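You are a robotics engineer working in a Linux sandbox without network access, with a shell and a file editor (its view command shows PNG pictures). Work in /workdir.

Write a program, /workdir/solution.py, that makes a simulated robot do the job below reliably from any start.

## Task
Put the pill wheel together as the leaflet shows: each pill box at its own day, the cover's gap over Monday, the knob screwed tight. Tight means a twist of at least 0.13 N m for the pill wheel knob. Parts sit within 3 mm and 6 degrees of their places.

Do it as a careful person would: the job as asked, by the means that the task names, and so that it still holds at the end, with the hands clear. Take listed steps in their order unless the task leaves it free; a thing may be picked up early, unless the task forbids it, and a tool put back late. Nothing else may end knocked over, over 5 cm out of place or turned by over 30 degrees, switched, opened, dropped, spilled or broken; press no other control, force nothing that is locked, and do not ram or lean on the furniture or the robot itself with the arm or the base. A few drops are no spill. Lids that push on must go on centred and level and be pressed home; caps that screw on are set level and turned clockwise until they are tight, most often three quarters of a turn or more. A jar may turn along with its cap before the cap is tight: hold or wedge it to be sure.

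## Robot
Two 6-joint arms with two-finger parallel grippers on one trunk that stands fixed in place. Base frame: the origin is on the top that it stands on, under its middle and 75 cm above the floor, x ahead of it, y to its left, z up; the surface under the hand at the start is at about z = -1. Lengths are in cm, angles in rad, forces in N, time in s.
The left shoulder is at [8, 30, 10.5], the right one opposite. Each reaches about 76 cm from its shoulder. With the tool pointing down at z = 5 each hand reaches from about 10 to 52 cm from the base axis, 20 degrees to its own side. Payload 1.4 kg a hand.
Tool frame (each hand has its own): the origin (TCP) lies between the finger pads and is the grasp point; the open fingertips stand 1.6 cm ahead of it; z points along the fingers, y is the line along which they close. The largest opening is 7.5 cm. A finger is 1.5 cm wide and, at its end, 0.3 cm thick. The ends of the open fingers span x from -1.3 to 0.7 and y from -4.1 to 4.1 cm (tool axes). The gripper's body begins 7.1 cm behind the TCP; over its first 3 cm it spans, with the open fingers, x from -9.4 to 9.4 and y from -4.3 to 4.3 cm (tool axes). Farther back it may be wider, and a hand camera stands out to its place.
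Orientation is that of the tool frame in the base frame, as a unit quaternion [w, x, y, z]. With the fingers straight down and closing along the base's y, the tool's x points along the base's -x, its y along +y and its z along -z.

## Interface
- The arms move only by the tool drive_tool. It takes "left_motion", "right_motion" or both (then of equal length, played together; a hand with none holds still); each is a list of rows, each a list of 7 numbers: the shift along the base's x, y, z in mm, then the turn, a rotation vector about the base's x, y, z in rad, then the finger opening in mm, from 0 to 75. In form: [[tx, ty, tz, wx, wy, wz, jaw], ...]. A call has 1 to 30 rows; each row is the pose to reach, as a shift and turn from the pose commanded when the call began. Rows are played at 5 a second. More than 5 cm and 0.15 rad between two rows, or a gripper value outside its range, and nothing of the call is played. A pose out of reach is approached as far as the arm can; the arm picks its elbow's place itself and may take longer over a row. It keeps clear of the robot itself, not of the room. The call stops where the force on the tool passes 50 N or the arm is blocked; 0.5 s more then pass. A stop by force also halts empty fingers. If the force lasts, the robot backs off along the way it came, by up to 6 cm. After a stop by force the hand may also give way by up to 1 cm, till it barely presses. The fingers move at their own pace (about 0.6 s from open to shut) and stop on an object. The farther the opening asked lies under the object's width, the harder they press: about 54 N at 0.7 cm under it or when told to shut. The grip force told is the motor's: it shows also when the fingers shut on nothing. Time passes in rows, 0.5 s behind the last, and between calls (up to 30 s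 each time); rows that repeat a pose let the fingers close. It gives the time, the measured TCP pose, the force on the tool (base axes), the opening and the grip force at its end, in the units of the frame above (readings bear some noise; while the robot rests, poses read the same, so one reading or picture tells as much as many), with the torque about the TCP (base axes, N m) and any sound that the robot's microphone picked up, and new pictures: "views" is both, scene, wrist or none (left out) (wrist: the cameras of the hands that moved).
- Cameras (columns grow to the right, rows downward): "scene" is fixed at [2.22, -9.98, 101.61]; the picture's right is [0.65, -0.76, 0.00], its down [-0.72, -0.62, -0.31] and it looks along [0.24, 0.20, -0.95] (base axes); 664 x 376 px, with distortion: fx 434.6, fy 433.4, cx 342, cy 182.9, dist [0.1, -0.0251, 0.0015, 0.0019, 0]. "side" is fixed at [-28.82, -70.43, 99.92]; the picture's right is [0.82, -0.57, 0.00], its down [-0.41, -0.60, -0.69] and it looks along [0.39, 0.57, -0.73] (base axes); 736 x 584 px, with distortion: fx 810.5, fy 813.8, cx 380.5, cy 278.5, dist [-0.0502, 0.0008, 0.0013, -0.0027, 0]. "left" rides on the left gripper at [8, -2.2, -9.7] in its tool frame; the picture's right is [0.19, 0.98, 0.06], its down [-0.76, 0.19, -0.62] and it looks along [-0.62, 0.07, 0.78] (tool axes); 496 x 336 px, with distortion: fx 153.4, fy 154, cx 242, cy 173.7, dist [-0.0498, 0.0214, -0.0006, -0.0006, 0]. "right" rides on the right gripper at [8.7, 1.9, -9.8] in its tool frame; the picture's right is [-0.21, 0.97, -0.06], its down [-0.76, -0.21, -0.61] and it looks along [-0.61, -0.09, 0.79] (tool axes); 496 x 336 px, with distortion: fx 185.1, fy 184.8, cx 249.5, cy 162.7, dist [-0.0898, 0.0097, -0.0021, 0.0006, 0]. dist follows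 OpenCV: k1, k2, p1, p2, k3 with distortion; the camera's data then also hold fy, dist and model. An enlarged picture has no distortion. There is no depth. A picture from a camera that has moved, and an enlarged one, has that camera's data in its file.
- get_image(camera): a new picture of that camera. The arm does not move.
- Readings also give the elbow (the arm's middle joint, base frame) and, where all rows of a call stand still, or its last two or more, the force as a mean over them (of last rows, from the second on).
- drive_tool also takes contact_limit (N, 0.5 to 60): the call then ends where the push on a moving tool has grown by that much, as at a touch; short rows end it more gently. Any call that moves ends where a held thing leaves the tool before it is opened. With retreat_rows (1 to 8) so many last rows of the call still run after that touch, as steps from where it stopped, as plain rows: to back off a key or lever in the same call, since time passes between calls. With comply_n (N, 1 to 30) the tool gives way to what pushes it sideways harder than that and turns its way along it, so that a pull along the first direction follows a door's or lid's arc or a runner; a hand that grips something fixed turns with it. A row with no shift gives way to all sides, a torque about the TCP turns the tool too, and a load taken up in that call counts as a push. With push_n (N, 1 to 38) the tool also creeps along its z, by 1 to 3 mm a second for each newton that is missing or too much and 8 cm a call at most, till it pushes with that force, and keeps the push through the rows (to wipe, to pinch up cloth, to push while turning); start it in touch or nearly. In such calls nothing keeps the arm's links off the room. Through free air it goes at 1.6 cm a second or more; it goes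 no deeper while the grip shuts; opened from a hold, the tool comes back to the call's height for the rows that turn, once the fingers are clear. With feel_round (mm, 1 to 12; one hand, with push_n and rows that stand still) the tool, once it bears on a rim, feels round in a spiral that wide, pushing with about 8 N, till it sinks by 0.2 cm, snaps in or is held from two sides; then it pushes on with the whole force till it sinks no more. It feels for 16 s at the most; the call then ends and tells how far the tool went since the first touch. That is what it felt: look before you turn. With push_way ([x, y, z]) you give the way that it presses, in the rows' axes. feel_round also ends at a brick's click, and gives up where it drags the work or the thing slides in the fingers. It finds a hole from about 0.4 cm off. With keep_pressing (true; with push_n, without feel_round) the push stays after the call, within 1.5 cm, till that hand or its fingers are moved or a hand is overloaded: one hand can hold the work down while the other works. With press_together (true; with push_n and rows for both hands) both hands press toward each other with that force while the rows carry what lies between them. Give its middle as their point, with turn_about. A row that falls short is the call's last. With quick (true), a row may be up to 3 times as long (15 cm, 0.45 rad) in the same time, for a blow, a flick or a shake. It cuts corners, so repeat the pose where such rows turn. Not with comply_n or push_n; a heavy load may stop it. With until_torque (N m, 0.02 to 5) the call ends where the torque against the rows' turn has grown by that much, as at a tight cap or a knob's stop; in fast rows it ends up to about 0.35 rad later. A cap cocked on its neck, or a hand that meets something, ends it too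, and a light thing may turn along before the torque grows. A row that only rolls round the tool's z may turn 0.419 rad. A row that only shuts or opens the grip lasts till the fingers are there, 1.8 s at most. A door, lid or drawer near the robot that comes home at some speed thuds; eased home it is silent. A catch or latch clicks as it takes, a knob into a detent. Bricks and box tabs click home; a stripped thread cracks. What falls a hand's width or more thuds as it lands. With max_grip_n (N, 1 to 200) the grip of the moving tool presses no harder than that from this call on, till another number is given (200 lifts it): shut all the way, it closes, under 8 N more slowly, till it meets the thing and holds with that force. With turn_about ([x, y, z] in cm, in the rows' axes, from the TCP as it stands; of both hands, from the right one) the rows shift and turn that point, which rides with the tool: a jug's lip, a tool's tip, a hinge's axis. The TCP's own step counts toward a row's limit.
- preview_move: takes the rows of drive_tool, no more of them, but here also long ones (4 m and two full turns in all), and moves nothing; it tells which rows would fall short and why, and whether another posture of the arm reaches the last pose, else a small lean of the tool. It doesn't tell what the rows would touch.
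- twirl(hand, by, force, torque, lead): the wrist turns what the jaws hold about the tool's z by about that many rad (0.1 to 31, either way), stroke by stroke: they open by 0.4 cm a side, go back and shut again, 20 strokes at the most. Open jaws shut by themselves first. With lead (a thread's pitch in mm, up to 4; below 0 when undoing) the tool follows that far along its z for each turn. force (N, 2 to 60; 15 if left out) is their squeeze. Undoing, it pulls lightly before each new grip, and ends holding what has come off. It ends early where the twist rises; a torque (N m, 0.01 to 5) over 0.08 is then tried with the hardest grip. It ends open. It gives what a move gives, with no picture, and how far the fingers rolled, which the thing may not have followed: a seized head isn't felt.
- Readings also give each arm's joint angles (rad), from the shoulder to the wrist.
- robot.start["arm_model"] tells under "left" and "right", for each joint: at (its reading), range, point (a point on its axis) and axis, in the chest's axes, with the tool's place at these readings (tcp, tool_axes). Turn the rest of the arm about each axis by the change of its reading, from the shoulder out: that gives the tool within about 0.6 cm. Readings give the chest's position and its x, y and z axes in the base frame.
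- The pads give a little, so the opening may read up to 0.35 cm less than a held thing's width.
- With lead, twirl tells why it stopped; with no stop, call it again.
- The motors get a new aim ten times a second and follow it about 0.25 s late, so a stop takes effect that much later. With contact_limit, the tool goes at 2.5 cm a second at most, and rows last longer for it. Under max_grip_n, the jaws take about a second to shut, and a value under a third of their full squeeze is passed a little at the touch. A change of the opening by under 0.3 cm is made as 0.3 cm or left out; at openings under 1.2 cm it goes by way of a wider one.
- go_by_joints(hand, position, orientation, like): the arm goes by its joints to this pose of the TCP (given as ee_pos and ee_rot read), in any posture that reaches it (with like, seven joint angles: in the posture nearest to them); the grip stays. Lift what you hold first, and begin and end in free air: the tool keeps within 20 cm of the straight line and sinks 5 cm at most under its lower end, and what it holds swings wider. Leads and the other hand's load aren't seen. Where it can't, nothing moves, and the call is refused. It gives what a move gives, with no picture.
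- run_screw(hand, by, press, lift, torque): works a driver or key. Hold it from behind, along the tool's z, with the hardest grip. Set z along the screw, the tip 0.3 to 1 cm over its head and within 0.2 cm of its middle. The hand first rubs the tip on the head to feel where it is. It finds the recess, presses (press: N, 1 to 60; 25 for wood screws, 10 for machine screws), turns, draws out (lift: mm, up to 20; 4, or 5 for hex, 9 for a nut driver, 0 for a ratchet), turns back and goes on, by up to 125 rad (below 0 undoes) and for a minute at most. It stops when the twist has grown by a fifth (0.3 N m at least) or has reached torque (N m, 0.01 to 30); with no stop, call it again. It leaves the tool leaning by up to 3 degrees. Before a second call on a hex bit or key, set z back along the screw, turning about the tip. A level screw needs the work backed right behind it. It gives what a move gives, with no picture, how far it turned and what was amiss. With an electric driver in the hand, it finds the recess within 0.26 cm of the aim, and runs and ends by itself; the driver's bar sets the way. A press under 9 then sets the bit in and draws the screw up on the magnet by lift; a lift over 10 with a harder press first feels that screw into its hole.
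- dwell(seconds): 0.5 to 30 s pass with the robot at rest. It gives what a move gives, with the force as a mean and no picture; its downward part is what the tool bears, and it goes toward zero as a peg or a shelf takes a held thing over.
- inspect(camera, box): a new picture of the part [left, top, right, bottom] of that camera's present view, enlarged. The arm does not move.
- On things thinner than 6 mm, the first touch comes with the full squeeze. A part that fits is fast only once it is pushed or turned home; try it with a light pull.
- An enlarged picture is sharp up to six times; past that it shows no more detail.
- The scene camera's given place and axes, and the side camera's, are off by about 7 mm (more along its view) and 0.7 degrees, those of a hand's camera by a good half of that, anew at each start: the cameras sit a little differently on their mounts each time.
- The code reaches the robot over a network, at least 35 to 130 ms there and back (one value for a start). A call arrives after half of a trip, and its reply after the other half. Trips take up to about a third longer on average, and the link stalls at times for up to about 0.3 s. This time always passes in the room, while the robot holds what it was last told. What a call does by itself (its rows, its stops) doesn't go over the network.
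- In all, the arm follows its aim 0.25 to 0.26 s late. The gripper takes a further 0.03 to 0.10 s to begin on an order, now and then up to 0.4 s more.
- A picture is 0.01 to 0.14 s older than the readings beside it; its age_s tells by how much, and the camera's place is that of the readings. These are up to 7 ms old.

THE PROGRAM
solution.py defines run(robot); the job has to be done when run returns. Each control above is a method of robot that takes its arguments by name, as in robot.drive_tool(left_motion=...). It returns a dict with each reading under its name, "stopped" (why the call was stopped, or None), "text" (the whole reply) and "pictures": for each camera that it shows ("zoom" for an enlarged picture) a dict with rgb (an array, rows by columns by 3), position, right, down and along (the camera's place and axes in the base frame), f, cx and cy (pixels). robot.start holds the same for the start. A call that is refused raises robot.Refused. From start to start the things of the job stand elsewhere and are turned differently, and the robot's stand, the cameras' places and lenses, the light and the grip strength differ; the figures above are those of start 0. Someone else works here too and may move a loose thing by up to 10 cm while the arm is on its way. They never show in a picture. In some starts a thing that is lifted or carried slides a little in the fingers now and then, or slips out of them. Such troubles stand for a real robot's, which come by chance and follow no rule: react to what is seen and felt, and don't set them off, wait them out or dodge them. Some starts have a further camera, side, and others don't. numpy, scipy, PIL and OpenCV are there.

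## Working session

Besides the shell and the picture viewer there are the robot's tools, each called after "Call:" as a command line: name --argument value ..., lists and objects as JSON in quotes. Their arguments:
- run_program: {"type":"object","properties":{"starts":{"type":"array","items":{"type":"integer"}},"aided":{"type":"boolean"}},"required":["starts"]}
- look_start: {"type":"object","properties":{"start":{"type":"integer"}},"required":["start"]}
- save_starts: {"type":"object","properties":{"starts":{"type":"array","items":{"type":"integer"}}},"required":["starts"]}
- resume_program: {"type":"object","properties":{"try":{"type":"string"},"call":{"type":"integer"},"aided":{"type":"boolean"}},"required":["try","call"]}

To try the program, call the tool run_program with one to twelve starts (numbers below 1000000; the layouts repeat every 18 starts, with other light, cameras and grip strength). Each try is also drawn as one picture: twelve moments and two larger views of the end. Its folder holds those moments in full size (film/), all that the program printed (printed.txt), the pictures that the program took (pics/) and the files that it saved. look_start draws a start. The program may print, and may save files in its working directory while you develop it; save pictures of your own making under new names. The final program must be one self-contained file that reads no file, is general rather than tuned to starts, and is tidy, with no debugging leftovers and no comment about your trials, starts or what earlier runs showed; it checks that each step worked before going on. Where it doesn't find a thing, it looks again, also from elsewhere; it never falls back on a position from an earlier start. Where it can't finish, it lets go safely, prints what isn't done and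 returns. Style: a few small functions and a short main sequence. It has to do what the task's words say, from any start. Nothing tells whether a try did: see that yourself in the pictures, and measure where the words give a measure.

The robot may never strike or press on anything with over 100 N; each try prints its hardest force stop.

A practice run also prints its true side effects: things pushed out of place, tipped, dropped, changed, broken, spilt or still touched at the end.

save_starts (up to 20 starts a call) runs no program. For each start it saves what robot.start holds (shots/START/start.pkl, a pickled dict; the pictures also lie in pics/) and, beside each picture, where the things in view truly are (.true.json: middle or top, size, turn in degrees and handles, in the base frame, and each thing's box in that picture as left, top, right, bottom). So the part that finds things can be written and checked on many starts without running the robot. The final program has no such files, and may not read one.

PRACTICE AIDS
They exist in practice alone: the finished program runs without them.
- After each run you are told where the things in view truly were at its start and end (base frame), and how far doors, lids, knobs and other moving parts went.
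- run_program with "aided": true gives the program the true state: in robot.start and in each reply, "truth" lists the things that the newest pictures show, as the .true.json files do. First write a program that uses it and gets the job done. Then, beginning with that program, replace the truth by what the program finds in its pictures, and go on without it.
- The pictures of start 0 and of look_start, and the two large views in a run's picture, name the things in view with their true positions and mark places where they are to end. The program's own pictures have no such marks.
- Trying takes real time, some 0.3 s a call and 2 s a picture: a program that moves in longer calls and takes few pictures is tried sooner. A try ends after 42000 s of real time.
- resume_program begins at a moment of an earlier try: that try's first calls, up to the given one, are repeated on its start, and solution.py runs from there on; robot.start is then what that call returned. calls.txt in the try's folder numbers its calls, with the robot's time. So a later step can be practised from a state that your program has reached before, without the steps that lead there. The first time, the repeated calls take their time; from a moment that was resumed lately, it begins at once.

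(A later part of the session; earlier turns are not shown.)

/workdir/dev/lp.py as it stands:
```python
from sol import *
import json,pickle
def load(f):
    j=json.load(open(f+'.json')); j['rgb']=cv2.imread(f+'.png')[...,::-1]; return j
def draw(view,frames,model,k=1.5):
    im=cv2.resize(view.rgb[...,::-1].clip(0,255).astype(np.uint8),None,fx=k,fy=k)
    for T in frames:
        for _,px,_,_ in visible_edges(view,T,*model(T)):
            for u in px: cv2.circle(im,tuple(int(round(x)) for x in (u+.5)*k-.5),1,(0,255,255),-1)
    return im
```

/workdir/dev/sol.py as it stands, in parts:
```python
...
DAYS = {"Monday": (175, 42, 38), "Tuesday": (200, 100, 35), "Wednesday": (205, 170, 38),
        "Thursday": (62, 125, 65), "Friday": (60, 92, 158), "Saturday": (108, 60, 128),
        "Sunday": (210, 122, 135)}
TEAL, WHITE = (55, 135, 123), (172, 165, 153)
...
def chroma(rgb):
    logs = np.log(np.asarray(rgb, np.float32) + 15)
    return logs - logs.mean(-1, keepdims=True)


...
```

View /workdir/v/a.jpg

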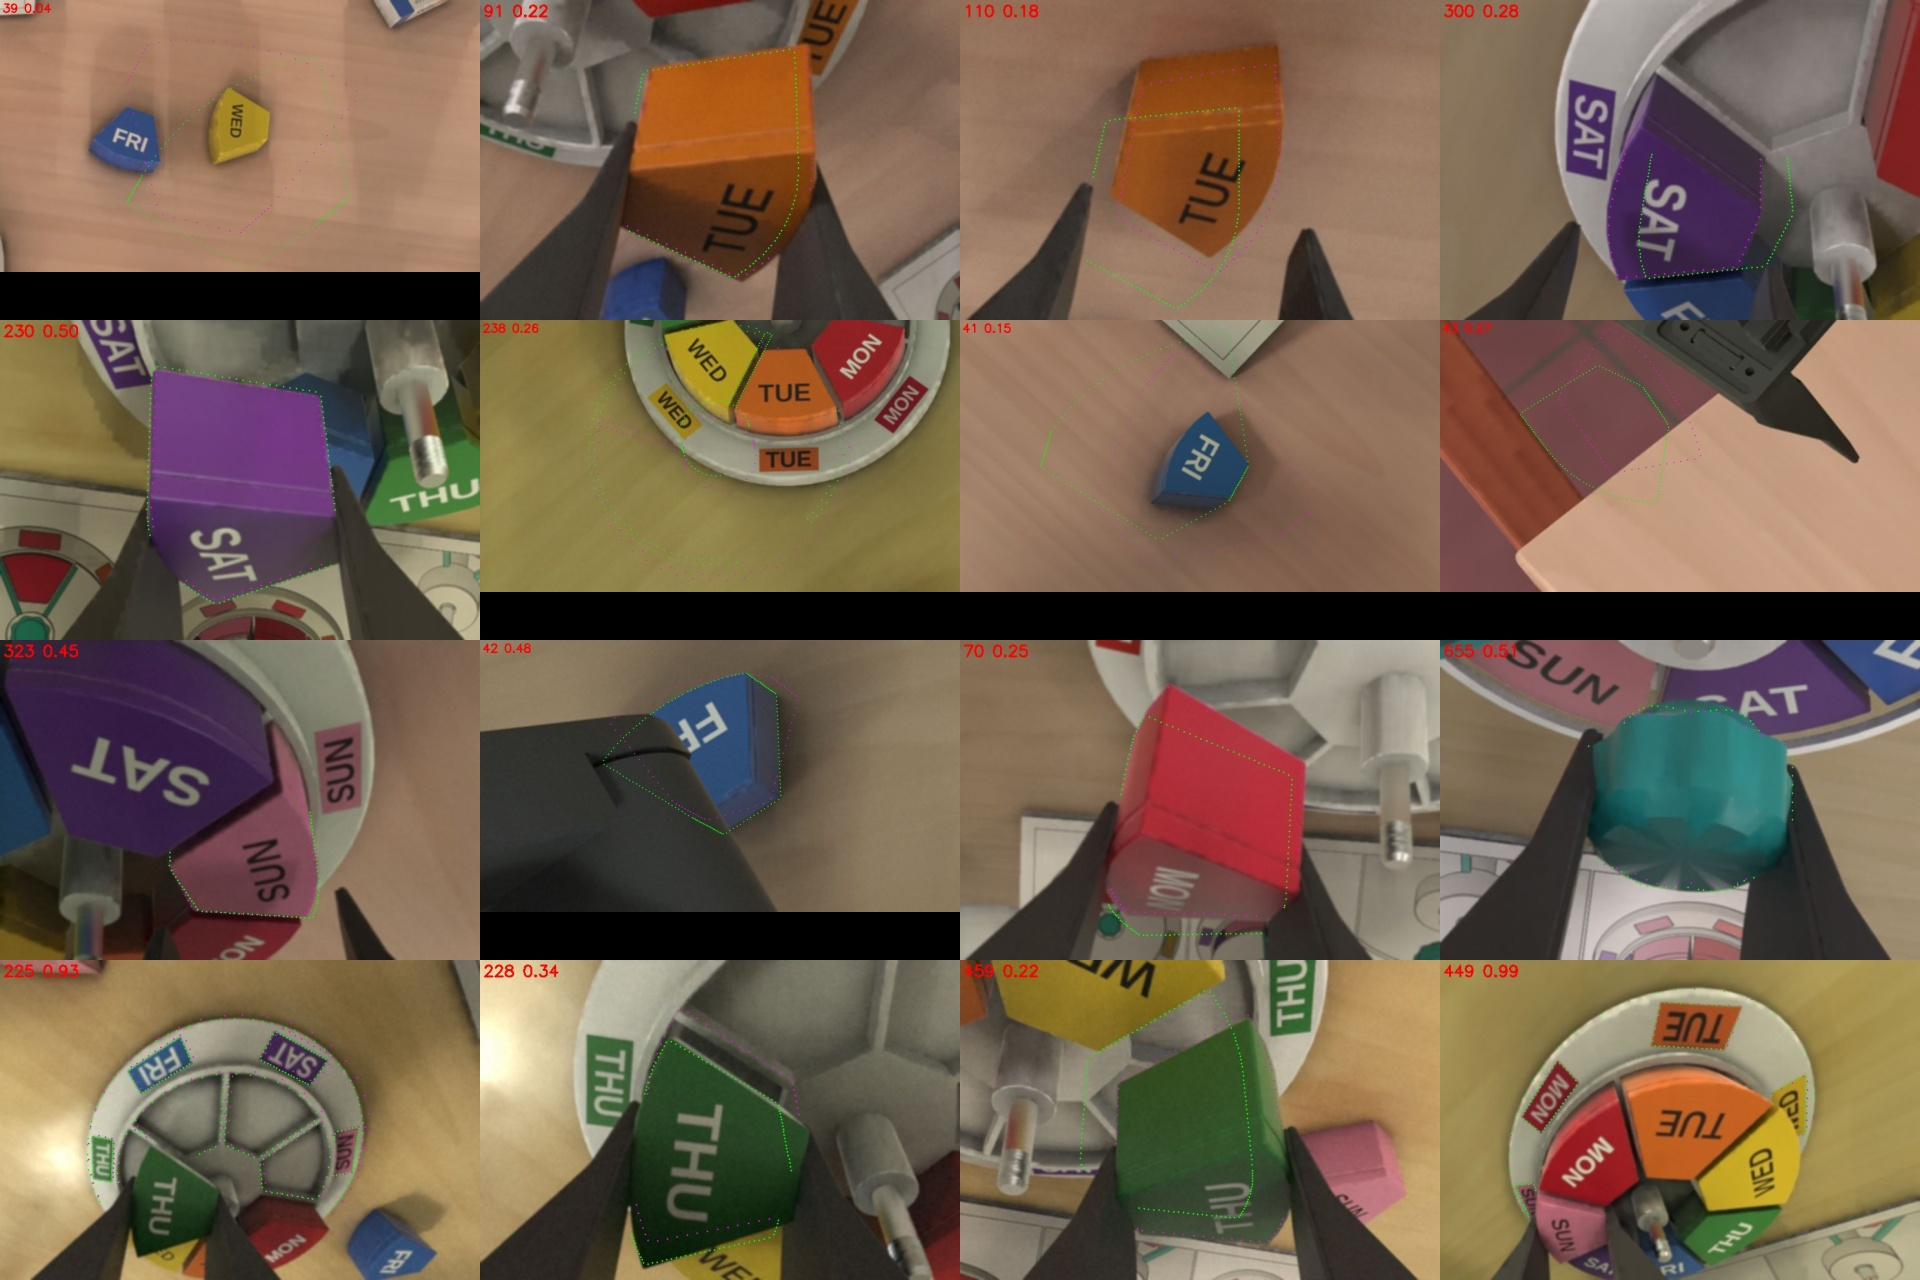

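```bash
cd /workdir && ls runs/027_start43/pics | head -5; cat > /tmp/col.py <<'E'
import re,glob,cv2,numpy as np,pickle
from lp import *
out=[]
for r in sorted(glob.glob('/workdir/runs/02[57]_start*')):
    for l in open(r+'/log.txt'):
        m=re.match(r'\[(\d+) \d+s\]   see ([lrs]) (\w+) ([\d.]+)',l)
        if not m or m[3]=='cov' or float(m[4])<0.8: continue
        n=int(m[1])
        o=cv2.imread(f'{r}/fit/{n:03d}.jpg'); im=cv2.imread(f'{r}/pics/{n:03d}_zoom.png')
        if im is None or o is None: continue
        big=cv2.resize(im,o.shape[1::-1]).astype(int)
        d=o.astype(int)-big
        g=(d[...,1]-np.maximum(d[...,0],d[...,2]))>50; g[:30,:160]=0
        pts=np.argwhere(g)[:,::-1]
        if len(pts)<60: continue
        mask=np.zeros(g.shape,np.uint8); cv2.fillConvexPoly(mask,cv2.convexHull(pts.astype(np.int32)),1)
        px=big[mask>0][::37,::-1]
        out.append((r[-11:],n,m[2],m[3],px))
pickle.dump(out,open('/tmp/cols.pkl','wb')); print(len(out))
E
PYTHONPATH=dev:$PYTHONPATH python3 /tmp/col.py; python3 -c "import matplotlib; print(matplotlib.__version__)"
```

```text
000_left.json
000_left.png
000_right.json
000_right.png
000_scene.json
649[ WARN:0@0.265] global loadsave.cpp:275 findDecoder imread_('/workdir/runs/025_start0/pics/042_zoom.png'): can't open/read file: check file path/integrity
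[ WARN:0@0.285] global loadsave.cpp:275 findDecoder imread_('/workdir/runs/025_start0/pics/044_zoom.png'): can't open/read file: check file path/integrity
[ WARN:0@0.298] global loadsave.cpp:275 findDecoder imread_('/workdir/runs/025_start0/pics/046_zoom.png'): can't open/read file: check file path/integrity
[ WARN:0@0.299] global loadsave.cpp:275 findDecoder imread_('/workdir/runs/025_start0/pics/048_zoom.png'): can't open/read file: check file path/integrity
[ WARN:0@0.299] global loadsave.cpp:275 findDecoder imread_('/workdir/runs/025_start0/pics/051_zoom.png'): can't open/read file: check file path/integrity
[ WARN:0@0.322] global loadsave.cpp:275 findDecoder imread_('/workdir/runs/025_start0/pics/063_zoom.png'): can't open/read file: check file path/integrity
[ WARN:0@0.323] global loadsave.cpp:275 findDecoder imread_('/workdir/runs/025_start0/pics/066_zoom.png'): can't open/read file: check file path/integrity
[ WARN:0@0.324] global loadsave.cpp:275 findDecoder imread_('/workdir/runs/025_start0/pics/068_zoom.png'): can't open/read file: check file path/integrity
[ WARN:0@0.325] global loadsave.cpp:275 findDecoder imread_('/workdir/runs/025_start0/pics/072_zoom.png'): can't open/read file: check file path/integrity
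[ WARN:0@0.334] global loadsave.cpp:275 findDecoder imread_('/workdir/runs/025_start0/pics/078_zoom.png'): can't open/read file: check file path/integrity
[ WARN:0@0.335] global loadsave.cpp:275 findDecoder imread_('/workdir/runs/025_start0/pics/090_zoom.png'): can't open/read file: check file path/integrity
[ WARN:0@0.335] global loadsave.cpp:275 findDecoder imread_('/workdir/runs/025_start0/pics/095_zoom.png'): can't open/read file: check file path/integrity
[ WARN:0@0.345] global loadsave.cpp:275 findDecoder imread_('/workdir/runs/025_start0/pics/101_zoom.png'): can't open/read file: check file path/integrity
[ WARN:0@0.346] global loadsave.cpp:275 findDecoder imread_('/workdir/runs/025_start0/pics/105_zoom.png'): can't open/read file: check file path/integrity
[ WARN:0@0.355] global loadsave.cpp:275 findDecoder imread_('/workdir/runs/025_start0/pics/110_zoom.png'): can't open/read file: check file path/integrity
[ WARN:0@0.356] global loadsave.cpp:275 findDecoder imread_('/workdir/runs/025_start0/pics/114_zoom.png'): can't open/read file: check file path/integrity
[ WARN:0@0.366] global loadsave.cpp:275 findDecoder imread_('/workdir/runs/025_start0/pics/127_zoom.png'): can't open/read file: check file path/integrity
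[ WARN:0@0.375] global loadsave.cpp:275 findDecoder imread_('/workdir/runs/025_start0/pics/134_zoom.png'): can't open/read file: check file path/integrity
[ WARN:0@0.395] global loadsave.cpp:275 findDecoder imread_('/workdir/runs/025_start0/pics/142_zoom.png'): can't open/read file: check file path/integrity
[ WARN:0@0.425] global loadsave.cpp:275 findDecoder imread_('/workdir/runs/025_start0/pics/165_zoom.png'): can't open/read file: check file path/integrity
[ WARN:0@0.426] global loadsave.cpp:275 findDecoder imread_('/workdir/runs/025_start0/pics/179_zoom.png'): can't open/read file: check file path/integrity
[ WARN:0@0.436] global loadsave.cpp:275 findDecoder imread_('/workdir/runs/025_start0/pics/186_zoom.png'): can't open/read file: check file path/integrity
[ WARN:0@0.450] global loadsave.cpp:275 findDecoder imread_('/workdir/runs/025_start0/pics/192_zoom.png'): can't open/read file: check file path/integrity
[ WARN:0@0.451] global loadsave.cpp:275 findDecoder imread_('/workdir/runs/025_start0/pics/197_zoom.png'): can't open/read file: check file path/integrity
[ WARN:0@0.452] global loadsave.cpp:275 findDecoder imread_('/workdir/runs/025_start0/pics/202_zoom.png'): can't open/read file: check file path/integrity
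[ WARN:0@0.481] global loadsave.cpp:275 findDecoder imread_('/workdir/runs/025_start0/pics/215_zoom.png'): can't open/read file: check file path/integrity
[ WARN:0@0.482] global loadsave.cpp:275 findDecoder imread_('/workdir/runs/025_start0/pics/229_zoom.png'): can't open/read file: check file path/integrity
[ WARN:0@0.483] global loadsave.cpp:275 findDecoder imread_('/workdir/runs/025_start0/pics/234_zoom.png'): can't open/read file: check file path/integrity
[ WARN:0@0.484] global loadsave.cpp:275 findDecoder imread_('/workdir/runs/025_start0/pics/239_zoom.png'): can't open/read file: check file path/integrity
[ WARN:0@0.484] global loadsave.cpp:275 findDecoder imread_('/workdir/runs/025_start0/pics/241_zoom.png'): can't open/read file: check file path/integrity
[ WARN:0@0.494] global loadsave.cpp:275 findDecoder imread_('/workdir/runs/025_start0/pics/248_zoom.png'): can't open/read file: check file path/integrity
[ WARN:0@0.504] global loadsave.cpp:275 findDecoder imread_('/workdir/runs/025_start0/pics/264_zoom.png'): can't open/read file: check file path/integrity
[ WARN:0@0.517] global loadsave.cpp:275 findDecoder imread_('/workdir/runs/025_start0/pics/274_zoom.png'): can't open/read file: check file path/integrity
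[ WARN:0@0.536] global loadsave.cpp:275 findDecoder imread_('/workdir/runs/025_start0/pics/297_zoom.png'): can't open/read file: check file path/integrity
[ WARN:0@0.537] global loadsave.cpp:275 findDecoder imread_('/workdir/runs/025_start0/pics/301_zoom.png'): can't open/read file: check file path/integrity
[ WARN:0@0.538] global loadsave.cpp:275 findDecoder imread_('/workdir/runs/025_start0/pics/329_zoom.png'): can't open/read file: check file path/integrity
[ WARN:0@0.539] global loadsave.cpp:275 findDecoder imread_('/workdir/runs/025_start0/pics/334_zoom.png'): can't open/read file: check file path/integrity
[ WARN:0@0.539] global loadsave.cpp:275 findDecoder imread_('/workdir/runs/025_start0/pics/349_zoom.png'): can't open/read file: check file path/integrity
[ WARN:0@0.540] global loadsave.cpp:275 findDecoder imread_('/workdir/runs/025_start0/pics/362_zoom.png'): can't open/read file: check file path/integrity
[ WARN:0@0.541] global loadsave.cpp:275 findDecoder imread_('/workdir/runs/025_start0/pics/367_zoom.png'): can't open/read file: check file path/integrity
[ WARN:0@0.541] global loadsave.cpp:275 findDecoder imread_('/workdir/runs/025_start0/pics/369_zoom.png'): can't open/read file: check file path/integrity
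[ WARN:0@0.551] global loadsave.cpp:275 findDecoder imread_('/workdir/runs/025_start0/pics/378_zoom.png'): can't open/read file: check file path/integrity
[ WARN:0@0.564] global loadsave.cpp:275 findDecoder imread_('/workdir/runs/025_start0/pics/434_zoom.png'): can't open/read file: check file path/integrity
[ WARN:0@0.574] global loadsave.cpp:275 findDecoder imread_('/workdir/runs/025_start0/pics/442_zoom.png'): can't open/read file: check file path/integrity
[ WARN:0@0.583] global loadsave.cpp:275 findDecoder imread_('/workdir/runs/025_start0/pics/458_zoom.png'): can't open/read file: check file path/integrity
[ WARN:0@0.584] global loadsave.cpp:275 findDecoder imread_('/workdir/runs/025_start0/pics/462_zoom.png'): can't open/read file: check file path/integrity
[ WARN:0@0.584] global loadsave.cpp:275 findDecoder imread_('/workdir/runs/025_start0/pics/481_zoom.png'): can't open/read file: check file path/integrity
[ WARN:0@0.594] global loadsave.cpp:275 findDecoder imread_('/workdir/runs/025_start0/pics/499_zoom.png'): can't open/read file: check file path/integrity
[ WARN:0@0.603] global loadsave.cpp:275 findDecoder imread_('/workdir/runs/025_start0/pics/519_zoom.png'): can't open/read file: check file path/integrity
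[ WARN:0@0.604] global loadsave.cpp:275 findDecoder imread_('/workdir/runs/025_start0/pics/540_zoom.png'): can't open/read file: check file path/integrity
[ WARN:0@0.605] global loadsave.cpp:275 findDecoder imread_('/workdir/runs/025_start0/pics/550_zoom.png'): can't open/read file: check file path/integrity
[ WARN:0@0.605] global loadsave.cpp:275 findDecoder imread_('/workdir/runs/025_start0/pics/560_zoom.png'): can't open/read file: check file path/integrity
[ WARN:0@0.606] global loadsave.cpp:275 findDecoder imread_('/workdir/runs/025_start0/pics/570_zoom.png'): can't open/read file: check file path/integrity
[ WARN:0@0.607] global loadsave.cpp:275 findDecoder imread_('/workdir/runs/025_start0/pics/581_zoom.png'): can't open/read file: check file path/integrity
[ WARN:0@0.608] global loadsave.cpp:275 findDecoder imread_('/workdir/runs/025_start0/pics/591_zoom.png'): can't open/read file: check file path/integrity
[ WARN:0@0.642] global loadsave.cpp:275 findDecoder imread_('/workdir/runs/025_start0/pics/631_zoom.png'): can't open/read file: check file path/integrity
[ WARN:0@0.643] global loadsave.cpp:275 findDecoder imread_('/workdir/runs/025_start0/pics/641_zoom.png'): can't open/read file: check file path/integrity
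[ WARN:0@0.644] global loadsave.cpp:275 findDecoder imread_('/workdir/runs/025_start0/pics/651_zoom.png'): can't open/read file: check file path/integrity
[ WARN:0@0.644] global loadsave.cpp:275 findDecoder imread_('/workdir/runs/025_start0/pics/667_zoom.png'): can't open/read file: check file path/integrity
[ WARN:0@0.645] global loadsave.cpp:275 findDecoder imread_('/workdir/runs/025_start0/pics/683_zoom.png'): can't open/read file: check file path/integrity
[ WARN:0@0.646] global loadsave.cpp:275 findDecoder imread_('/workdir/runs/025_start0/pics/699_zoom.png'): can't open/read file: check file path/integrity
[ WARN:0@0.647] global loadsave.cpp:275 findDecoder imread_('/workdir/runs/025_start0/pics/715_zoom.png'): can't open/read file: check file path/integrity
[ WARN:0@0.648] global loadsave.cpp:275 findDecoder imread_('/workdir/runs/025_start0/pics/731_zoom.png'): can't open/read file: check file path/integrity
[ WARN:0@0.648] global loadsave.cpp:275 findDecoder imread_('/workdir/runs/025_start0/pics/747_zoom.png'): can't open/read file: check file path/integrity
[ WARN:0@0.649] global loadsave.cpp:275 findDecoder imread_('/workdir/runs/025_start0/pics/763_zoom.png'): can't open/read file: check file path/integrity
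[ WARN:0@0.650] global loadsave.cpp:275 findDecoder imread_('/workdir/runs/025_start0/pics/780_zoom.png'): can't open/read file: check file path/integrity
[ WARN:0@0.672] global loadsave.cpp:275 findDecoder imread_('/workdir/runs/025_start15/pics/039_zoom.png'): can't open/read file: check file path/integrity
[ WARN:0@0.689] global loadsave.cpp:275 findDecoder imread_('/workdir/runs/025_start15/pics/041_zoom.png'): can't open/read file: check file path/integrity
[ WARN:0@0.690] global loadsave.cpp:275 findDecoder imread_('/workdir/runs/025_start15/pics/042_zoom.png'): can't open/read file: check file path/integrity
[ WARN:0@0.703] global loadsave.cpp:275 findDecoder imread_('/workdir/runs/025_start15/pics/044_zoom.png'): can't open/read file: check file path/integrity
[ WARN:0@0.704] global loadsave.cpp:275 findDecoder imread_('/workdir/runs/025_start15/pics/046_zoom.png'): can't open/read file: check file path/integrity
[ WARN:0@0.745] global loadsave.cpp:275 findDecoder imread_('/workdir/runs/025_start15/pics/060_zoom.png'): can't open/read file: check file path/integrity
[ WARN:0@0.746] global loadsave.cpp:275 findDecoder imread_('/workdir/runs/025_start15/pics/061_zoom.png'): can't open/read file: check file path/integrity
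[ WARN:0@0.747] global loadsave.cpp:275 findDecoder imread_('/workdir/runs/025_start15/pics/062_zoom.png'): can't open/read file: check file path/integrity
[ WARN:0@0.748] global loadsave.cpp:275 findDecoder imread_('/workdir/runs/025_start15/pics/063_zoom.png'): can't open/read file: check file path/integrity
[ WARN:0@0.749] global loadsave.cpp:275 findDecoder imread_('/workdir/runs/025_start15/pics/065_zoom.png'): can't open/read file: check file path/integrity
[ WARN:0@0.775] global loadsave.cpp:275 findDecoder imread_('/workdir/runs/025_start15/pics/077_zoom.png'): can't open/read file: check file path/integrity
[ WARN:0@0.823] global loadsave.cpp:275 findDecoder imread_('/workdir/runs/025_start15/pics/083_zoom.png'): can't open/read file: check file path/integrity
[ WARN:0@0.872] global loadsave.cpp:275 findDecoder imread_('/workdir/runs/025_start15/pics/097_zoom.png'): can't open/read file: check file path/integrity
[ WARN:0@0.920] global loadsave.cpp:275 findDecoder imread_('/workdir/runs/025_start15/pics/112_zoom.png'): can't open/read file: check file path/integrity
[ WARN:0@0.921] global loadsave.cpp:275 findDecoder imread_('/workdir/runs/025_start15/pics/113_zoom.png'): can't open/read file: check file path/integrity
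[ WARN:0@0.922] global loadsave.cpp:275 findDecoder imread_('/workdir/runs/025_start15/pics/114_zoom.png'): can't open/read file: check file path/integrity
[ WARN:0@0.988] global loadsave.cpp:275 findDecoder imread_('/workdir/runs/025_start15/pics/130_zoom.png'): can't open/read file: check file path/integrity
[ WARN:0@0.989] global loadsave.cpp:275 findDecoder imread_('/workdir/runs/025_start15/pics/131_zoom.png'): can't open/read file: check file path/integrity
[ WARN:0@0.990] global loadsave.cpp:275 findDecoder imread_('/workdir/runs/025_start15/pics/132_zoom.png'): can't open/read file: check file path/integrity
[ WARN:0@0.991] global loadsave.cpp:275 findDecoder imread_('/workdir/runs/025_start15/pics/133_zoom.png'): can't open/read file: check file path/integrity
[ WARN:0@0.992] global loadsave.cpp:275 findDecoder imread_('/workdir/runs/025_start15/pics/134_zoom.png'): can't open/read file: check file path/integrity
[ WARN:0@0.993] global loadsave.cpp:275 findDecoder imread_('/workdir/runs/025_start15/pics/135_zoom.png'): can't open/read file: check file path/integrity
[ WARN:0@1.016] global loadsave.cpp:275 findDecoder imread_('/workdir/runs/025_start37/pics/039_zoom.png'): can't open/read file: check file path/integrity
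[ WARN:0@1.017] global loadsave.cpp:275 findDecoder imread_('/workdir/runs/025_start37/pics/040_zoom.png'): can't open/read file: check file path/integrity
[ WARN:0@1.028] global loadsave.cpp:275 findDecoder imread_('/workdir/runs/025_start37/pics/042_zoom.png'): can't open/read file: check file path/integrity
[ WARN:0@1.039] global loadsave.cpp:275 findDecoder imread_('/workdir/runs/025_start37/pics/044_zoom.png'): can't open/read file: check file path/integrity
[ WARN:0@1.040] global loadsave.cpp:275 findDecoder imread_('/workdir/runs/025_start37/pics/045_zoom.png'): can't open/read file: check file path/integrity
[ WARN:0@1.052] global loadsave.cpp:275 findDecoder imread_('/workdir/runs/025_start37/pics/049_zoom.png'): can't open/read file: check file path/integrity
[ WARN:0@1.075] global loadsave.cpp:275 findDecoder imread_('/workdir/runs/025_start37/pics/061_zoom.png'): can't open/read file: check file path/integrity
[ WARN:0@1.075] global loadsave.cpp:275 findDecoder imread_('/workdir/runs/025_start37/pics/064_zoom.png'): can't open/read file: check file path/integrity
[ WARN:0@1.076] global loadsave.cpp:275 findDecoder imread_('/workdir/runs/025_start37/pics/070_zoom.png'): can't open/read file: check file path/integrity
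< truncated lines 98-1100 >
...RN:0@7.145] global loadsave.cpp:275 findDecoder imread_('/workdir/runs/027_start50/pics/106_zoom.png'): can't open/read file: check file path/integrity
[ WARN:0@7.145] global loadsave.cpp:275 findDecoder imread_('/workdir/runs/027_start50/pics/108_zoom.png'): can't open/read file: check file path/integrity
[ WARN:0@7.146] global loadsave.cpp:275 findDecoder imread_('/workdir/runs/027_start50/pics/114_zoom.png'): can't open/read file: check file path/integrity
[ WARN:0@7.147] global loadsave.cpp:275 findDecoder imread_('/workdir/runs/027_start50/pics/129_zoom.png'): can't open/read file: check file path/integrity
[ WARN:0@7.156] global loadsave.cpp:275 findDecoder imread_('/workdir/runs/027_start50/pics/136_zoom.png'): can't open/read file: check file path/integrity
[ WARN:0@7.166] global loadsave.cpp:275 findDecoder imread_('/workdir/runs/027_start50/pics/143_zoom.png'): can't open/read file: check file path/integrity
[ WARN:0@7.166] global loadsave.cpp:275 findDecoder imread_('/workdir/runs/027_start50/pics/149_zoom.png'): can't open/read file: check file path/integrity
[ WARN:0@7.176] global loadsave.cpp:275 findDecoder imread_('/workdir/runs/027_start50/pics/184_zoom.png'): can't open/read file: check file path/integrity
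[ WARN:0@7.176] global loadsave.cpp:275 findDecoder imread_('/workdir/runs/027_start50/pics/186_zoom.png'): can't open/read file: check file path/integrity
[ WARN:0@7.177] global loadsave.cpp:275 findDecoder imread_('/workdir/runs/027_start50/pics/190_zoom.png'): can't open/read file: check file path/integrity
[ WARN:0@7.178] global loadsave.cpp:275 findDecoder imread_('/workdir/runs/027_start50/pics/195_zoom.png'): can't open/read file: check file path/integrity
[ WARN:0@7.187] global loadsave.cpp:275 findDecoder imread_('/workdir/runs/027_start50/pics/236_zoom.png'): can't open/read file: check file path/integrity
[ WARN:0@7.188] global loadsave.cpp:275 findDecoder imread_('/workdir/runs/027_start50/pics/237_zoom.png'): can't open/read file: check file path/integrity
[ WARN:0@7.189] global loadsave.cpp:275 findDecoder imread_('/workdir/runs/027_start50/pics/238_zoom.png'): can't open/read file: check file path/integrity
[ WARN:0@7.199] global loadsave.cpp:275 findDecoder imread_('/workdir/runs/027_start50/pics/248_zoom.png'): can't open/read file: check file path/integrity
[ WARN:0@7.200] global loadsave.cpp:275 findDecoder imread_('/workdir/runs/027_start50/pics/253_zoom.png'): can't open/read file: check file path/integrity
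[ WARN:0@7.200] global loadsave.cpp:275 findDecoder imread_('/workdir/runs/027_start50/pics/260_zoom.png'): can't open/read file: check file path/integrity
[ WARN:0@7.201] global loadsave.cpp:275 findDecoder imread_('/workdir/runs/027_start50/pics/262_zoom.png'): can't open/read file: check file path/integrity
[ WARN:0@7.202] global loadsave.cpp:275 findDecoder imread_('/workdir/runs/027_start50/pics/265_zoom.png'): can't open/read file: check file path/integrity
[ WARN:0@7.202] global loadsave.cpp:275 findDecoder imread_('/workdir/runs/027_start50/pics/288_zoom.png'): can't open/read file: check file path/integrity
[ WARN:0@7.203] global loadsave.cpp:275 findDecoder imread_('/workdir/runs/027_start50/pics/308_zoom.png'): can't open/read file: check file path/integrity
[ WARN:0@7.204] global loadsave.cpp:275 findDecoder imread_('/workdir/runs/027_start50/pics/338_zoom.png'): can't open/read file: check file path/integrity
[ WARN:0@7.248] global loadsave.cpp:275 findDecoder imread_('/workdir/runs/027_start50/pics/434_zoom.png'): can't open/read file: check file path/integrity
[ WARN:0@7.249] global loadsave.cpp:275 findDecoder imread_('/workdir/runs/027_start50/pics/435_zoom.png'): can't open/read file: check file path/integrity
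[ WARN:0@7.259] global loadsave.cpp:275 findDecoder imread_('/workdir/runs/027_start50/pics/448_zoom.png'): can't open/read file: check file path/integrity
[ WARN:0@7.260] global loadsave.cpp:275 findDecoder imread_('/workdir/runs/027_start50/pics/450_zoom.png'): can't open/read file: check file path/integrity
[ WARN:0@7.261] global loadsave.cpp:275 findDecoder imread_('/workdir/runs/027_start50/pics/457_zoom.png'): can't open/read file: check file path/integrity
[ WARN:0@7.262] global loadsave.cpp:275 findDecoder imread_('/workdir/runs/027_start50/pics/466_zoom.png'): can't open/read file: check file path/integrity
[ WARN:0@7.263] global loadsave.cpp:275 findDecoder imread_('/workdir/runs/027_start50/pics/467_zoom.png'): can't open/read file: check file path/integrity
[ WARN:0@7.264] global loadsave.cpp:275 findDecoder imread_('/workdir/runs/027_start50/pics/468_zoom.png'): can't open/read file: check file path/integrity
[ WARN:0@7.309] global loadsave.cpp:275 findDecoder imread_('/workdir/runs/027_start50/pics/489_zoom.png'): can't open/read file: check file path/integrity
[ WARN:0@7.310] global loadsave.cpp:275 findDecoder imread_('/workdir/runs/027_start50/pics/503_zoom.png'): can't open/read file: check file path/integrity
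[ WARN:0@7.319] global loadsave.cpp:275 findDecoder imread_('/workdir/runs/027_start50/pics/507_zoom.png'): can't open/read file: check file path/integrity
[ WARN:0@7.331] global loadsave.cpp:275 findDecoder imread_('/workdir/runs/027_start50/pics/548_zoom.png'): can't open/read file: check file path/integrity
[ WARN:0@7.341] global loadsave.cpp:275 findDecoder imread_('/workdir/runs/027_start50/pics/578_zoom.png'): can't open/read file: check file path/integrity
[ WARN:0@7.342] global loadsave.cpp:275 findDecoder imread_('/workdir/runs/027_start50/pics/583_zoom.png'): can't open/read file: check file path/integrity
[ WARN:0@7.343] global loadsave.cpp:275 findDecoder imread_('/workdir/runs/027_start50/pics/585_zoom.png'): can't open/read file: check file path/integrity
[ WARN:0@7.344] global loadsave.cpp:275 findDecoder imread_('/workdir/runs/027_start50/pics/592_zoom.png'): can't open/read file: check file path/integrity
[ WARN:0@7.345] global loadsave.cpp:275 findDecoder imread_('/workdir/runs/027_start50/pics/602_zoom.png'): can't open/read file: check file path/integrity
[ WARN:0@7.362] global loadsave.cpp:275 findDecoder imread_('/workdir/runs/027_start50/pics/618_zoom.png'): can't open/read file: check file path/integrity
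[ WARN:0@7.364] global loadsave.cpp:275 findDecoder imread_('/workdir/runs/027_start50/pics/633_zoom.png'): can't open/read file: check file path/integrity
[ WARN:0@7.365] global loadsave.cpp:275 findDecoder imread_('/workdir/runs/027_start50/pics/634_zoom.png'): can't open/read file: check file path/integrity
[ WARN:0@7.366] global loadsave.cpp:275 findDecoder imread_('/workdir/runs/027_start50/pics/651_zoom.png'): can't open/read file: check file path/integrity
[ WARN:0@7.454] global loadsave.cpp:275 findDecoder imread_('/workdir/runs/027_start50/pics/704_zoom.png'): can't open/read file: check file path/integrity
[ WARN:0@7.465] global loadsave.cpp:275 findDecoder imread_('/workdir/runs/027_start52/pics/039_zoom.png'): can't open/read file: check file path/integrity
[ WARN:0@7.476] global loadsave.cpp:275 findDecoder imread_('/workdir/runs/027_start52/pics/041_zoom.png'): can't open/read file: check file path/integrity
[ WARN:0@7.488] global loadsave.cpp:275 findDecoder imread_('/workdir/runs/027_start52/pics/044_zoom.png'): can't open/read file: check file path/integrity
[ WARN:0@7.489] global loadsave.cpp:275 findDecoder imread_('/workdir/runs/027_start52/pics/045_zoom.png'): can't open/read file: check file path/integrity
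[ WARN:0@7.502] global loadsave.cpp:275 findDecoder imread_('/workdir/runs/027_start52/pics/060_zoom.png'): can't open/read file: check file path/integrity
[ WARN:0@7.524] global loadsave.cpp:275 findDecoder imread_('/workdir/runs/027_start52/pics/077_zoom.png'): can't open/read file: check file path/integrity
[ WARN:0@7.525] global loadsave.cpp:275 findDecoder imread_('/workdir/runs/027_start52/pics/078_zoom.png'): can't open/read file: check file path/integrity
[ WARN:0@7.541] global loadsave.cpp:275 findDecoder imread_('/workdir/runs/027_start52/pics/081_zoom.png'): can't open/read file: check file path/integrity
[ WARN:0@7.559] global loadsave.cpp:275 findDecoder imread_('/workdir/runs/027_start52/pics/083_zoom.png'): can't open/read file: check file path/integrity
[ WARN:0@7.570] global loadsave.cpp:275 findDecoder imread_('/workdir/runs/027_start52/pics/108_zoom.png'): can't open/read file: check file path/integrity
[ WARN:0@7.596] global loadsave.cpp:275 findDecoder imread_('/workdir/runs/027_start52/pics/111_zoom.png'): can't open/read file: check file path/integrity
[ WARN:0@7.597] global loadsave.cpp:275 findDecoder imread_('/workdir/runs/027_start52/pics/113_zoom.png'): can't open/read file: check file path/integrity
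[ WARN:0@7.598] global loadsave.cpp:275 findDecoder imread_('/workdir/runs/027_start52/pics/114_zoom.png'): can't open/read file: check file path/integrity
[ WARN:0@7.611] global loadsave.cpp:275 findDecoder imread_('/workdir/runs/027_start52/pics/129_zoom.png'): can't open/read file: check file path/integrity
[ WARN:0@7.655] global loadsave.cpp:275 findDecoder imread_('/workdir/runs/027_start52/pics/150_zoom.png'): can't open/read file: check file path/integrity
[ WARN:0@7.656] global loadsave.cpp:275 findDecoder imread_('/workdir/runs/027_start52/pics/157_zoom.png'): can't open/read file: check file path/integrity
[ WARN:0@7.657] global loadsave.cpp:275 findDecoder imread_('/workdir/runs/027_start52/pics/159_zoom.png'): can't open/read file: check file path/integrity
[ WARN:0@7.674] global loadsave.cpp:275 findDecoder imread_('/workdir/runs/027_start52/pics/179_zoom.png'): can't open/read file: check file path/integrity
[ WARN:0@7.684] global loadsave.cpp:275 findDecoder imread_('/workdir/runs/027_start52/pics/188_zoom.png'): can't open/read file: check file path/integrity
[ WARN:0@7.702] global loadsave.cpp:275 findDecoder imread_('/workdir/runs/027_start52/pics/199_zoom.png'): can't open/read file: check file path/integrity
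[ WARN:0@7.703] global loadsave.cpp:275 findDecoder imread_('/workdir/runs/027_start52/pics/203_zoom.png'): can't open/read file: check file path/integrity
[ WARN:0@7.721] global loadsave.cpp:275 findDecoder imread_('/workdir/runs/027_start52/pics/222_zoom.png'): can't open/read file: check file path/integrity
[ WARN:0@7.732] global loadsave.cpp:275 findDecoder imread_('/workdir/runs/027_start52/pics/228_zoom.png'): can't open/read file: check file path/integrity
[ WARN:0@7.733] global loadsave.cpp:275 findDecoder imread_('/workdir/runs/027_start52/pics/233_zoom.png'): can't open/read file: check file path/integrity
[ WARN:0@7.733] global loadsave.cpp:275 findDecoder imread_('/workdir/runs/027_start52/pics/251_zoom.png'): can't open/read file: check file path/integrity
[ WARN:0@7.745] global loadsave.cpp:275 findDecoder imread_('/workdir/runs/027_start52/pics/265_zoom.png'): can't open/read file: check file path/integrity
[ WARN:0@7.754] global loadsave.cpp:275 findDecoder imread_('/workdir/runs/027_start52/pics/281_zoom.png'): can't open/read file: check file path/integrity
[ WARN:0@7.755] global loadsave.cpp:275 findDecoder imread_('/workdir/runs/027_start52/pics/286_zoom.png'): can't open/read file: check file path/integrity
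[ WARN:0@7.755] global loadsave.cpp:275 findDecoder imread_('/workdir/runs/027_start52/pics/288_zoom.png'): can't open/read file: check file path/integrity
[ WARN:0@7.756] global loadsave.cpp:275 findDecoder imread_('/workdir/runs/027_start52/pics/295_zoom.png'): can't open/read file: check file path/integrity
[ WARN:0@7.766] global loadsave.cpp:275 findDecoder imread_('/workdir/runs/027_start52/pics/303_zoom.png'): can't open/read file: check file path/integrity
[ WARN:0@7.776] global loadsave.cpp:275 findDecoder imread_('/workdir/runs/027_start52/pics/377_zoom.png'): can't open/read file: check file path/integrity
[ WARN:0@7.785] global loadsave.cpp:275 findDecoder imread_('/workdir/runs/027_start52/pics/394_zoom.png'): can't open/read file: check file path/integrity
[ WARN:0@7.786] global loadsave.cpp:275 findDecoder imread_('/workdir/runs/027_start52/pics/396_zoom.png'): can't open/read file: check file path/integrity
[ WARN:0@7.786] global loadsave.cpp:275 findDecoder imread_('/workdir/runs/027_start52/pics/403_zoom.png'): can't open/read file: check file path/integrity
[ WARN:0@7.787] global loadsave.cpp:275 findDecoder imread_('/workdir/runs/027_start52/pics/408_zoom.png'): can't open/read file: check file path/integrity
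[ WARN:0@7.810] global loadsave.cpp:275 findDecoder imread_('/workdir/runs/027_start52/pics/428_zoom.png'): can't open/read file: check file path/integrity
[ WARN:0@7.811] global loadsave.cpp:275 findDecoder imread_('/workdir/runs/027_start52/pics/432_zoom.png'): can't open/read file: check file path/integrity
[ WARN:0@7.812] global loadsave.cpp:275 findDecoder imread_('/workdir/runs/027_start52/pics/437_zoom.png'): can't open/read file: check file path/integrity
[ WARN:0@7.813] global loadsave.cpp:275 findDecoder imread_('/workdir/runs/027_start52/pics/461_zoom.png'): can't open/read file: check file path/integrity
[ WARN:0@7.813] global loadsave.cpp:275 findDecoder imread_('/workdir/runs/027_start52/pics/464_zoom.png'): can't open/read file: check file path/integrity
[ WARN:0@7.814] global loadsave.cpp:275 findDecoder imread_('/workdir/runs/027_start52/pics/465_zoom.png'): can't open/read file: check file path/integrity
[ WARN:0@7.815] global loadsave.cpp:275 findDecoder imread_('/workdir/runs/027_start52/pics/466_zoom.png'): can't open/read file: check file path/integrity
[ WARN:0@7.826] global loadsave.cpp:275 findDecoder imread_('/workdir/runs/027_start52/pics/469_zoom.png'): can't open/read file: check file path/integrity
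[ WARN:0@7.826] global loadsave.cpp:275 findDecoder imread_('/workdir/runs/027_start52/pics/470_zoom.png'): can't open/read file: check file path/integrity
[ WARN:0@7.837] global loadsave.cpp:275 findDecoder imread_('/workdir/runs/027_start52/pics/505_zoom.png'): can't open/read file: check file path/integrity
[ WARN:0@7.855] global loadsave.cpp:275 findDecoder imread_('/workdir/runs/027_start52/pics/525_zoom.png'): can't open/read file: check file path/integrity
[ WARN:0@7.856] global loadsave.cpp:275 findDecoder imread_('/workdir/runs/027_start52/pics/799_zoom.png'): can't open/read file: check file path/integrity
[ WARN:0@7.856] global loadsave.cpp:275 findDecoder imread_('/workdir/runs/027_start52/pics/815_zoom.png'): can't open/read file: check file path/integrity
[ WARN:0@7.857] global loadsave.cpp:275 findDecoder imread_('/workdir/runs/027_start52/pics/847_zoom.png'): can't open/read file: check file path/integrity
Traceback (most recent call last):
  File "<string>", line 1, in <module>
    import matplotlib; print(matplotlib.__version__)
    ^^^^^^^^^^^^^^^^^
ModuleNotFoundError: No module named 'matplotlib'
```

```bash
cd /workdir && cat > /tmp/col.py <<'E'
import re,glob,cv2,numpy as np,pickle,os
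from lp import *
out=[]
for r in sorted(glob.glob('/workdir/runs/02[57]_start*')):
    for l in open(r+'/log.txt'):
        m=re.match(r'\[(\d+) \d+s\]   see ([lrs]) (\w+) ([\d.]+)',l)
        if not m or m[3]=='cov' or float(m[4])<0.7: continue
        n=int(m[1]); f=f'{r}/fit/{n:03d}.jpg'
        if not os.path.exists(f): continue
        o=cv2.imread(f); big=cv2.medianBlur(o,7).astype(int)
        d=o.astype(int)-big
        g=(d[...,1]-np.maximum(d[...,0],d[...,2]))>50; g[:30,:160]=0
        pts=np.argwhere(g)[:,::-1]
        if len(pts)<40: continue
        mask=np.zeros(g.shape,np.uint8); cv2.fillConvexPoly(mask,cv2.convexHull(pts.astype(np.int32)),1)
        px=big[mask>0][::97,::-1]
        if len(px)>30: out.append((r[-11:],n,m[2],m[3],px,big[mask==0][::997,::-1]))
pickle.dump(out,open('/tmp/cols.pkl','wb')); print(len(out))
W=np.exp(2j*np.pi*np.arange(3)/3)*np.sqrt(2/3)
im=np.full((1000,1000,3),255,np.uint8)
P=lambda z:(int(450+z.real*330),int(550-z.imag*330))
for r,n,c,name,px,bg in out:
    col=np.median(px,0); cv2.circle(im,P(chroma(col)@W),3,tuple(int(v) for v in {**{k[:3]:v for k,v in DAYS.items()},'kno':TEAL}[name][::-1]),-1 if c!='s' else 1)
    cv2.circle(im,P(chroma(np.median(bg,0))@W),1,(90,90,90),-1)
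for v in [*DAYS.values(),TEAL,WHITE]: cv2.drawMarker(im,P(chroma(v)@W),(0,0,0),0,24,2)
cv2.circle(im,P(0j),330,(0,0,0),1);cv2.circle(im,P(0j),165,(0,0,0),1)
cv2.imwrite('/workdir/v/a.png',im)
E
PYTHONPATH=dev:$PYTHONPATH python3 /tmp/col.py 2>&1 | tail -3
```

```text
(no output)
```

View /workdir/v/a.png

```text
The path /workdir/v/a.png does not exist. Please provide a valid path.
```

```bash
cd /workdir && free -g | head -2; nproc; sed -i 's/px=big\[mask>0\]\[::97,::-1\]/px=big[mask>0][::97,::-1].copy()/; s/big\[mask==0\]\[::997,::-1\]/big[mask==0][::997,::-1].copy()/' /tmp/col.py; PYTHONPATH=dev:$PYTHONPATH python3 /tmp/col.py 2>&1 | tail -3
```

```text
               total        used        free      shared  buff/cache   available
Mem:               3           0           3           0           0           3
2
2128
```

View /workdir/v/a.png

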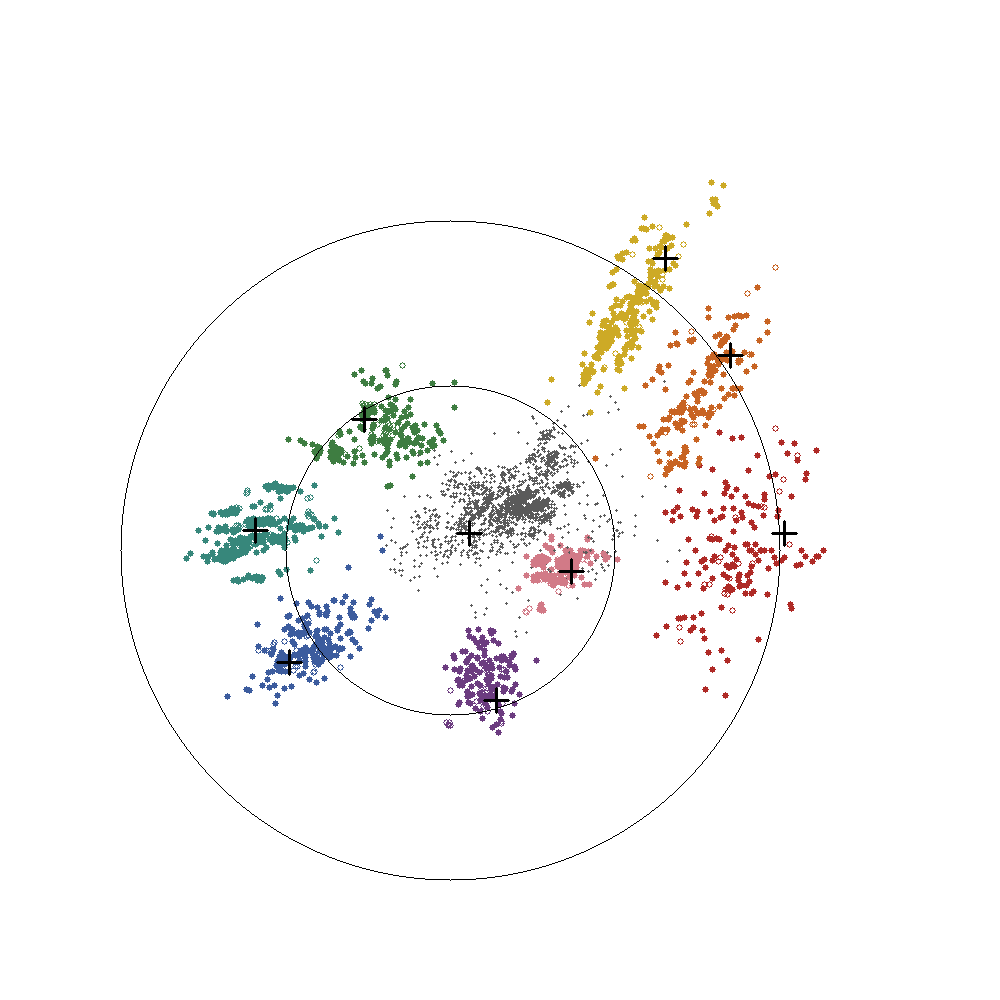

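```bash
cd /workdir && grep -c "out of reach" runs/02[57]*/calls.txt | tr '\n' ' '; head -c 600 runs/027_start46/calls.txt; cat runs/028_start3/log.txt | cut -c1-420 | head -30; cat dev/e2.py
```

```text
runs/025_start0/calls.txt:0 runs/025_start15/calls.txt:0 runs/025_start37/calls.txt:0 runs/025_start38/calls.txt:0 runs/025_start40/calls.txt:0 runs/025_start41/calls.txt:0 runs/025_start43/calls.txt:0 runs/025_start44/calls.txt:0 runs/025_start47/calls.txt:0 runs/025_start57/calls.txt:0 runs/027_start15/calls.txt:0 runs/027_start42/calls.txt:0 runs/027_start43/calls.txt:0 runs/027_start44/calls.txt:0 runs/027_start45/calls.txt:0 runs/027_start46/calls.txt:0 runs/027_start48/calls.txt:0 runs/027_start49/calls.txt:0 runs/027_start50/calls.txt:0 runs/027_start52/calls.txt:0 1 3.0 s drive_tool
2 4.8 s drive_tool
3 6.6 s drive_tool
4 11.1 s drive_tool
5 14.2 s drive_tool
6 16.0 s drive_tool
7 17.8 s drive_tool
8 22.1 s drive_tool
9 22.1 s inspect
10 22.6 s inspect
11 23.1 s inspect
12 28.5 s drive_tool
13 29.7 s drive_tool
14 29.8 s inspect
15 29.9 s inspect
16 33.6 s drive_tool
17 33.6 s inspect
18 36.9 s drive_tool
19 37.1 s inspect
20 41.0 s drive_tool
21 41.0 s inspect
22 46.5 s drive_tool
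23 48.9 s drive_tool
24 54.1 s drive_tool
25 57.9 s drive_tool
26 58.0 s inspect
27 58.1 s inspect
28 61.9 s drive_tool
29 62.0 s inspect
30 65.5 s drive_tool
31 65.6 s inspe[3 7s] friction left (-6 -15 -14 -9 -8 -11 6 15 14 9 8 11)
[7 18s] friction right (-6 -8 -16 -11 -11 -10 6 8 16 11 11 10)
[10 30s] [1.9, -0.45, 1.75, 1.48, 1.57, 0] (1.90 -0.45 1.76 1.47 1.56 0.00) ["right joints allow a turn about the tool's z of: [2.094, -2.094]"] ['stopped', 'text', 't', "right joints allow a turn about the tool's z of", 'chest position', 'chest axes', 'truth', 'pictures']
[11 33s] [1.0, -0.45, 1.75, 1.48, 1.57, 0] (1.00 -0.46 1.75 1.48 1.57 -0.01) ["right joints allow a turn about the tool's z of: [1.92, -1.92]"] ['stopped', 'text', 't', "right joints allow a turn about the tool's z of", 'chest position', 'chest axes', 'truth', 'pictures']
[12 34s] [1.0, -0.45, 1.7, 1.56, 1.57, 0] (1.00 -0.46 1.73 1.51 1.57 -0.01) ['right hand out of reach, approached as far as the arm can: row 1 (row 1: joint 4 at its end (1 is at the shoulder); short by 0.7 cm and 0.017 rad)', "right joints allow a turn about the tool's z of: [0.698, -0.698]"] ['stopped', 'text', 't', 'right hand out of reach, approached as far as the arm can', "right joints allow a turn about the to
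[13 36s] [0, -0.45, 1.7, 1.58, 1.57, 0] (0.16 -0.46 1.73 1.52 1.59 0.03) ['right hand out of reach, approached as far as the arm can: row 8 (row 8: joint 4 at its end (1 is at the shoulder); short by 1.9 cm and 0.122 rad)', "right joints allow a turn about the tool's z of: [0.698, -0.698]"] ['stopped', 'text', 't', 'right hand out of reach, approached as far as the arm can', "right joints allow a turn about the tool'
[14 38s] [0, 0, 1.8, 1.3, 1.57, 0] (0.08 -0.01 1.83 1.24 1.54 -0.05) ["right joints allow a turn about the tool's z of: [2.269, -2.094]"] ['stopped', 'text', 't', "right joints allow a turn about the tool's z of", 'chest position', 'chest axes', 'truth', 'pictures']
[14 38s] 12.5 2 0 {'stopped': None, 'text': "right hand would fall short: row 1 (row 1: the arm would meet the robot's body; short by 4.2 cm and 0.0 rad; no clear posture reaches the last pose from here; it does with the tool turned by [-0.209, 0.157, 0.0] rad about the base axes)", 'right hand would fall short': "row 1 (row 1: the arm would meet the robot's body; short by 4.2 cm and 0.0 rad; no clear posture reaches
[14 38s] 12.5 2 -0.8 {'stopped': None, 'text': 'every row is in reach', 'every row is in reach': '', 'truth': [{'name': 'pill wheel base', 'centre': [30.9, -8.8, 3.7], 'size': [17.8, 17.8, 7.6], 'yaw': -93.0, 'tilt': 0, 'foot_top_z': [-0.1, 7.6]}, {'name': 'monday pill box', 'centre': [46.3, 13.4, 1.5], 'size': [3.9, 5.4, 3.2], 'yaw': 53.0, 'tilt': 0, 'foot_top_z': [-0.1, 3.1]}, {'name': 'tuesday pill box', 'centre':
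[14 38s] 14 2 0 {'stopped': None, 'text': "right hand would fall short: row 1 (row 1: the arm would meet the robot's body; short by 2.8 cm and 0.0 rad; no clear posture reaches the last pose from here; it does with the tool turned by [-0.209, 0.157, 0.0] rad about the base axes)", 'right hand would fall short': "row 1 (row 1: the arm would meet the robot's body; short by 2.8 cm and 0.0 rad; no clear posture reaches t
[14 38s] 14 24 0 {'stopped': None, 'text': 'right hand would fall short: row 1 (row 1: joint 4 at its end (1 is at the shoulder); short by 6.4 cm and 0.0 rad; no clear posture reaches the last pose from here; it does with the tool turned by [0.07, -0.524, -0.017] rad about the base axes)', 'right hand would fall short': 'row 1 (row 1: joint 4 at its end (1 is at the shoulder); short by 6.4 cm and 0.0 rad; no clear po
[14 38s] 10 15 0 {'stopped': None, 'text': 'every row is in reach', 'every row is in reach': '', 'truth': [{'name': 'pill wheel base', 'centre': [30.9, -8.8, 3.7], 'size': [17.8, 17.8, 7.6], 'yaw': -93.0, 'tilt': 0, 'foot_top_z': [-0.1, 7.6]}, {'name': 'monday pill box', 'centre': [46.3, 13.4, 1.5], 'size': [3.9, 5.4, 3.2], 'yaw': 53.0, 'tilt': 0, 'foot_top_z': [-0.1, 3.1]}, {'name': 'tuesday pill box', 'centre': [29
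[14 38s] END real 23
def _run(robot):
    b=Bench(robot); a=b.arms[1]; free_hands(b)
    def txt(o): return [l for l in o['text'].split('\n') if not l.startswith(('t:','left_','right_','chest')) and l.strip()]
    for q in ([1.9,-0.45,1.75,1.48,1.57,0],[1.0,-0.45,1.75,1.48,1.57,0],[1.0,-0.45,1.7,1.56,1.57,0],[0,-0.45,1.7,1.58,1.57,0],[0,0,1.8,1.3,1.57,0]):
        a.follow([np.array(q)]); LOG(q,V(a.q,2),txt(a.reply),[k for k in a.reply if not k.startswith(('left_','right_'))])
    for r,z,roll in ((12.5,2,0),(12.5,2,-.8),(14,2,0),(14,24,0),(10,15,0)):
        g=yawed(roll,(a.foot[0]+r,a.foot[1],z))@pose(turn=(0,np.pi,0))
        row=np.r_[difference(g,a.chain(a.aim)[0])*(10,10,10,1,1,1),50].tolist()
        o=robot._r.preview_move(right_motion=[row]); LOG(r,z,roll,{k:v for k,v in o.items() if k!='pictures'})
```

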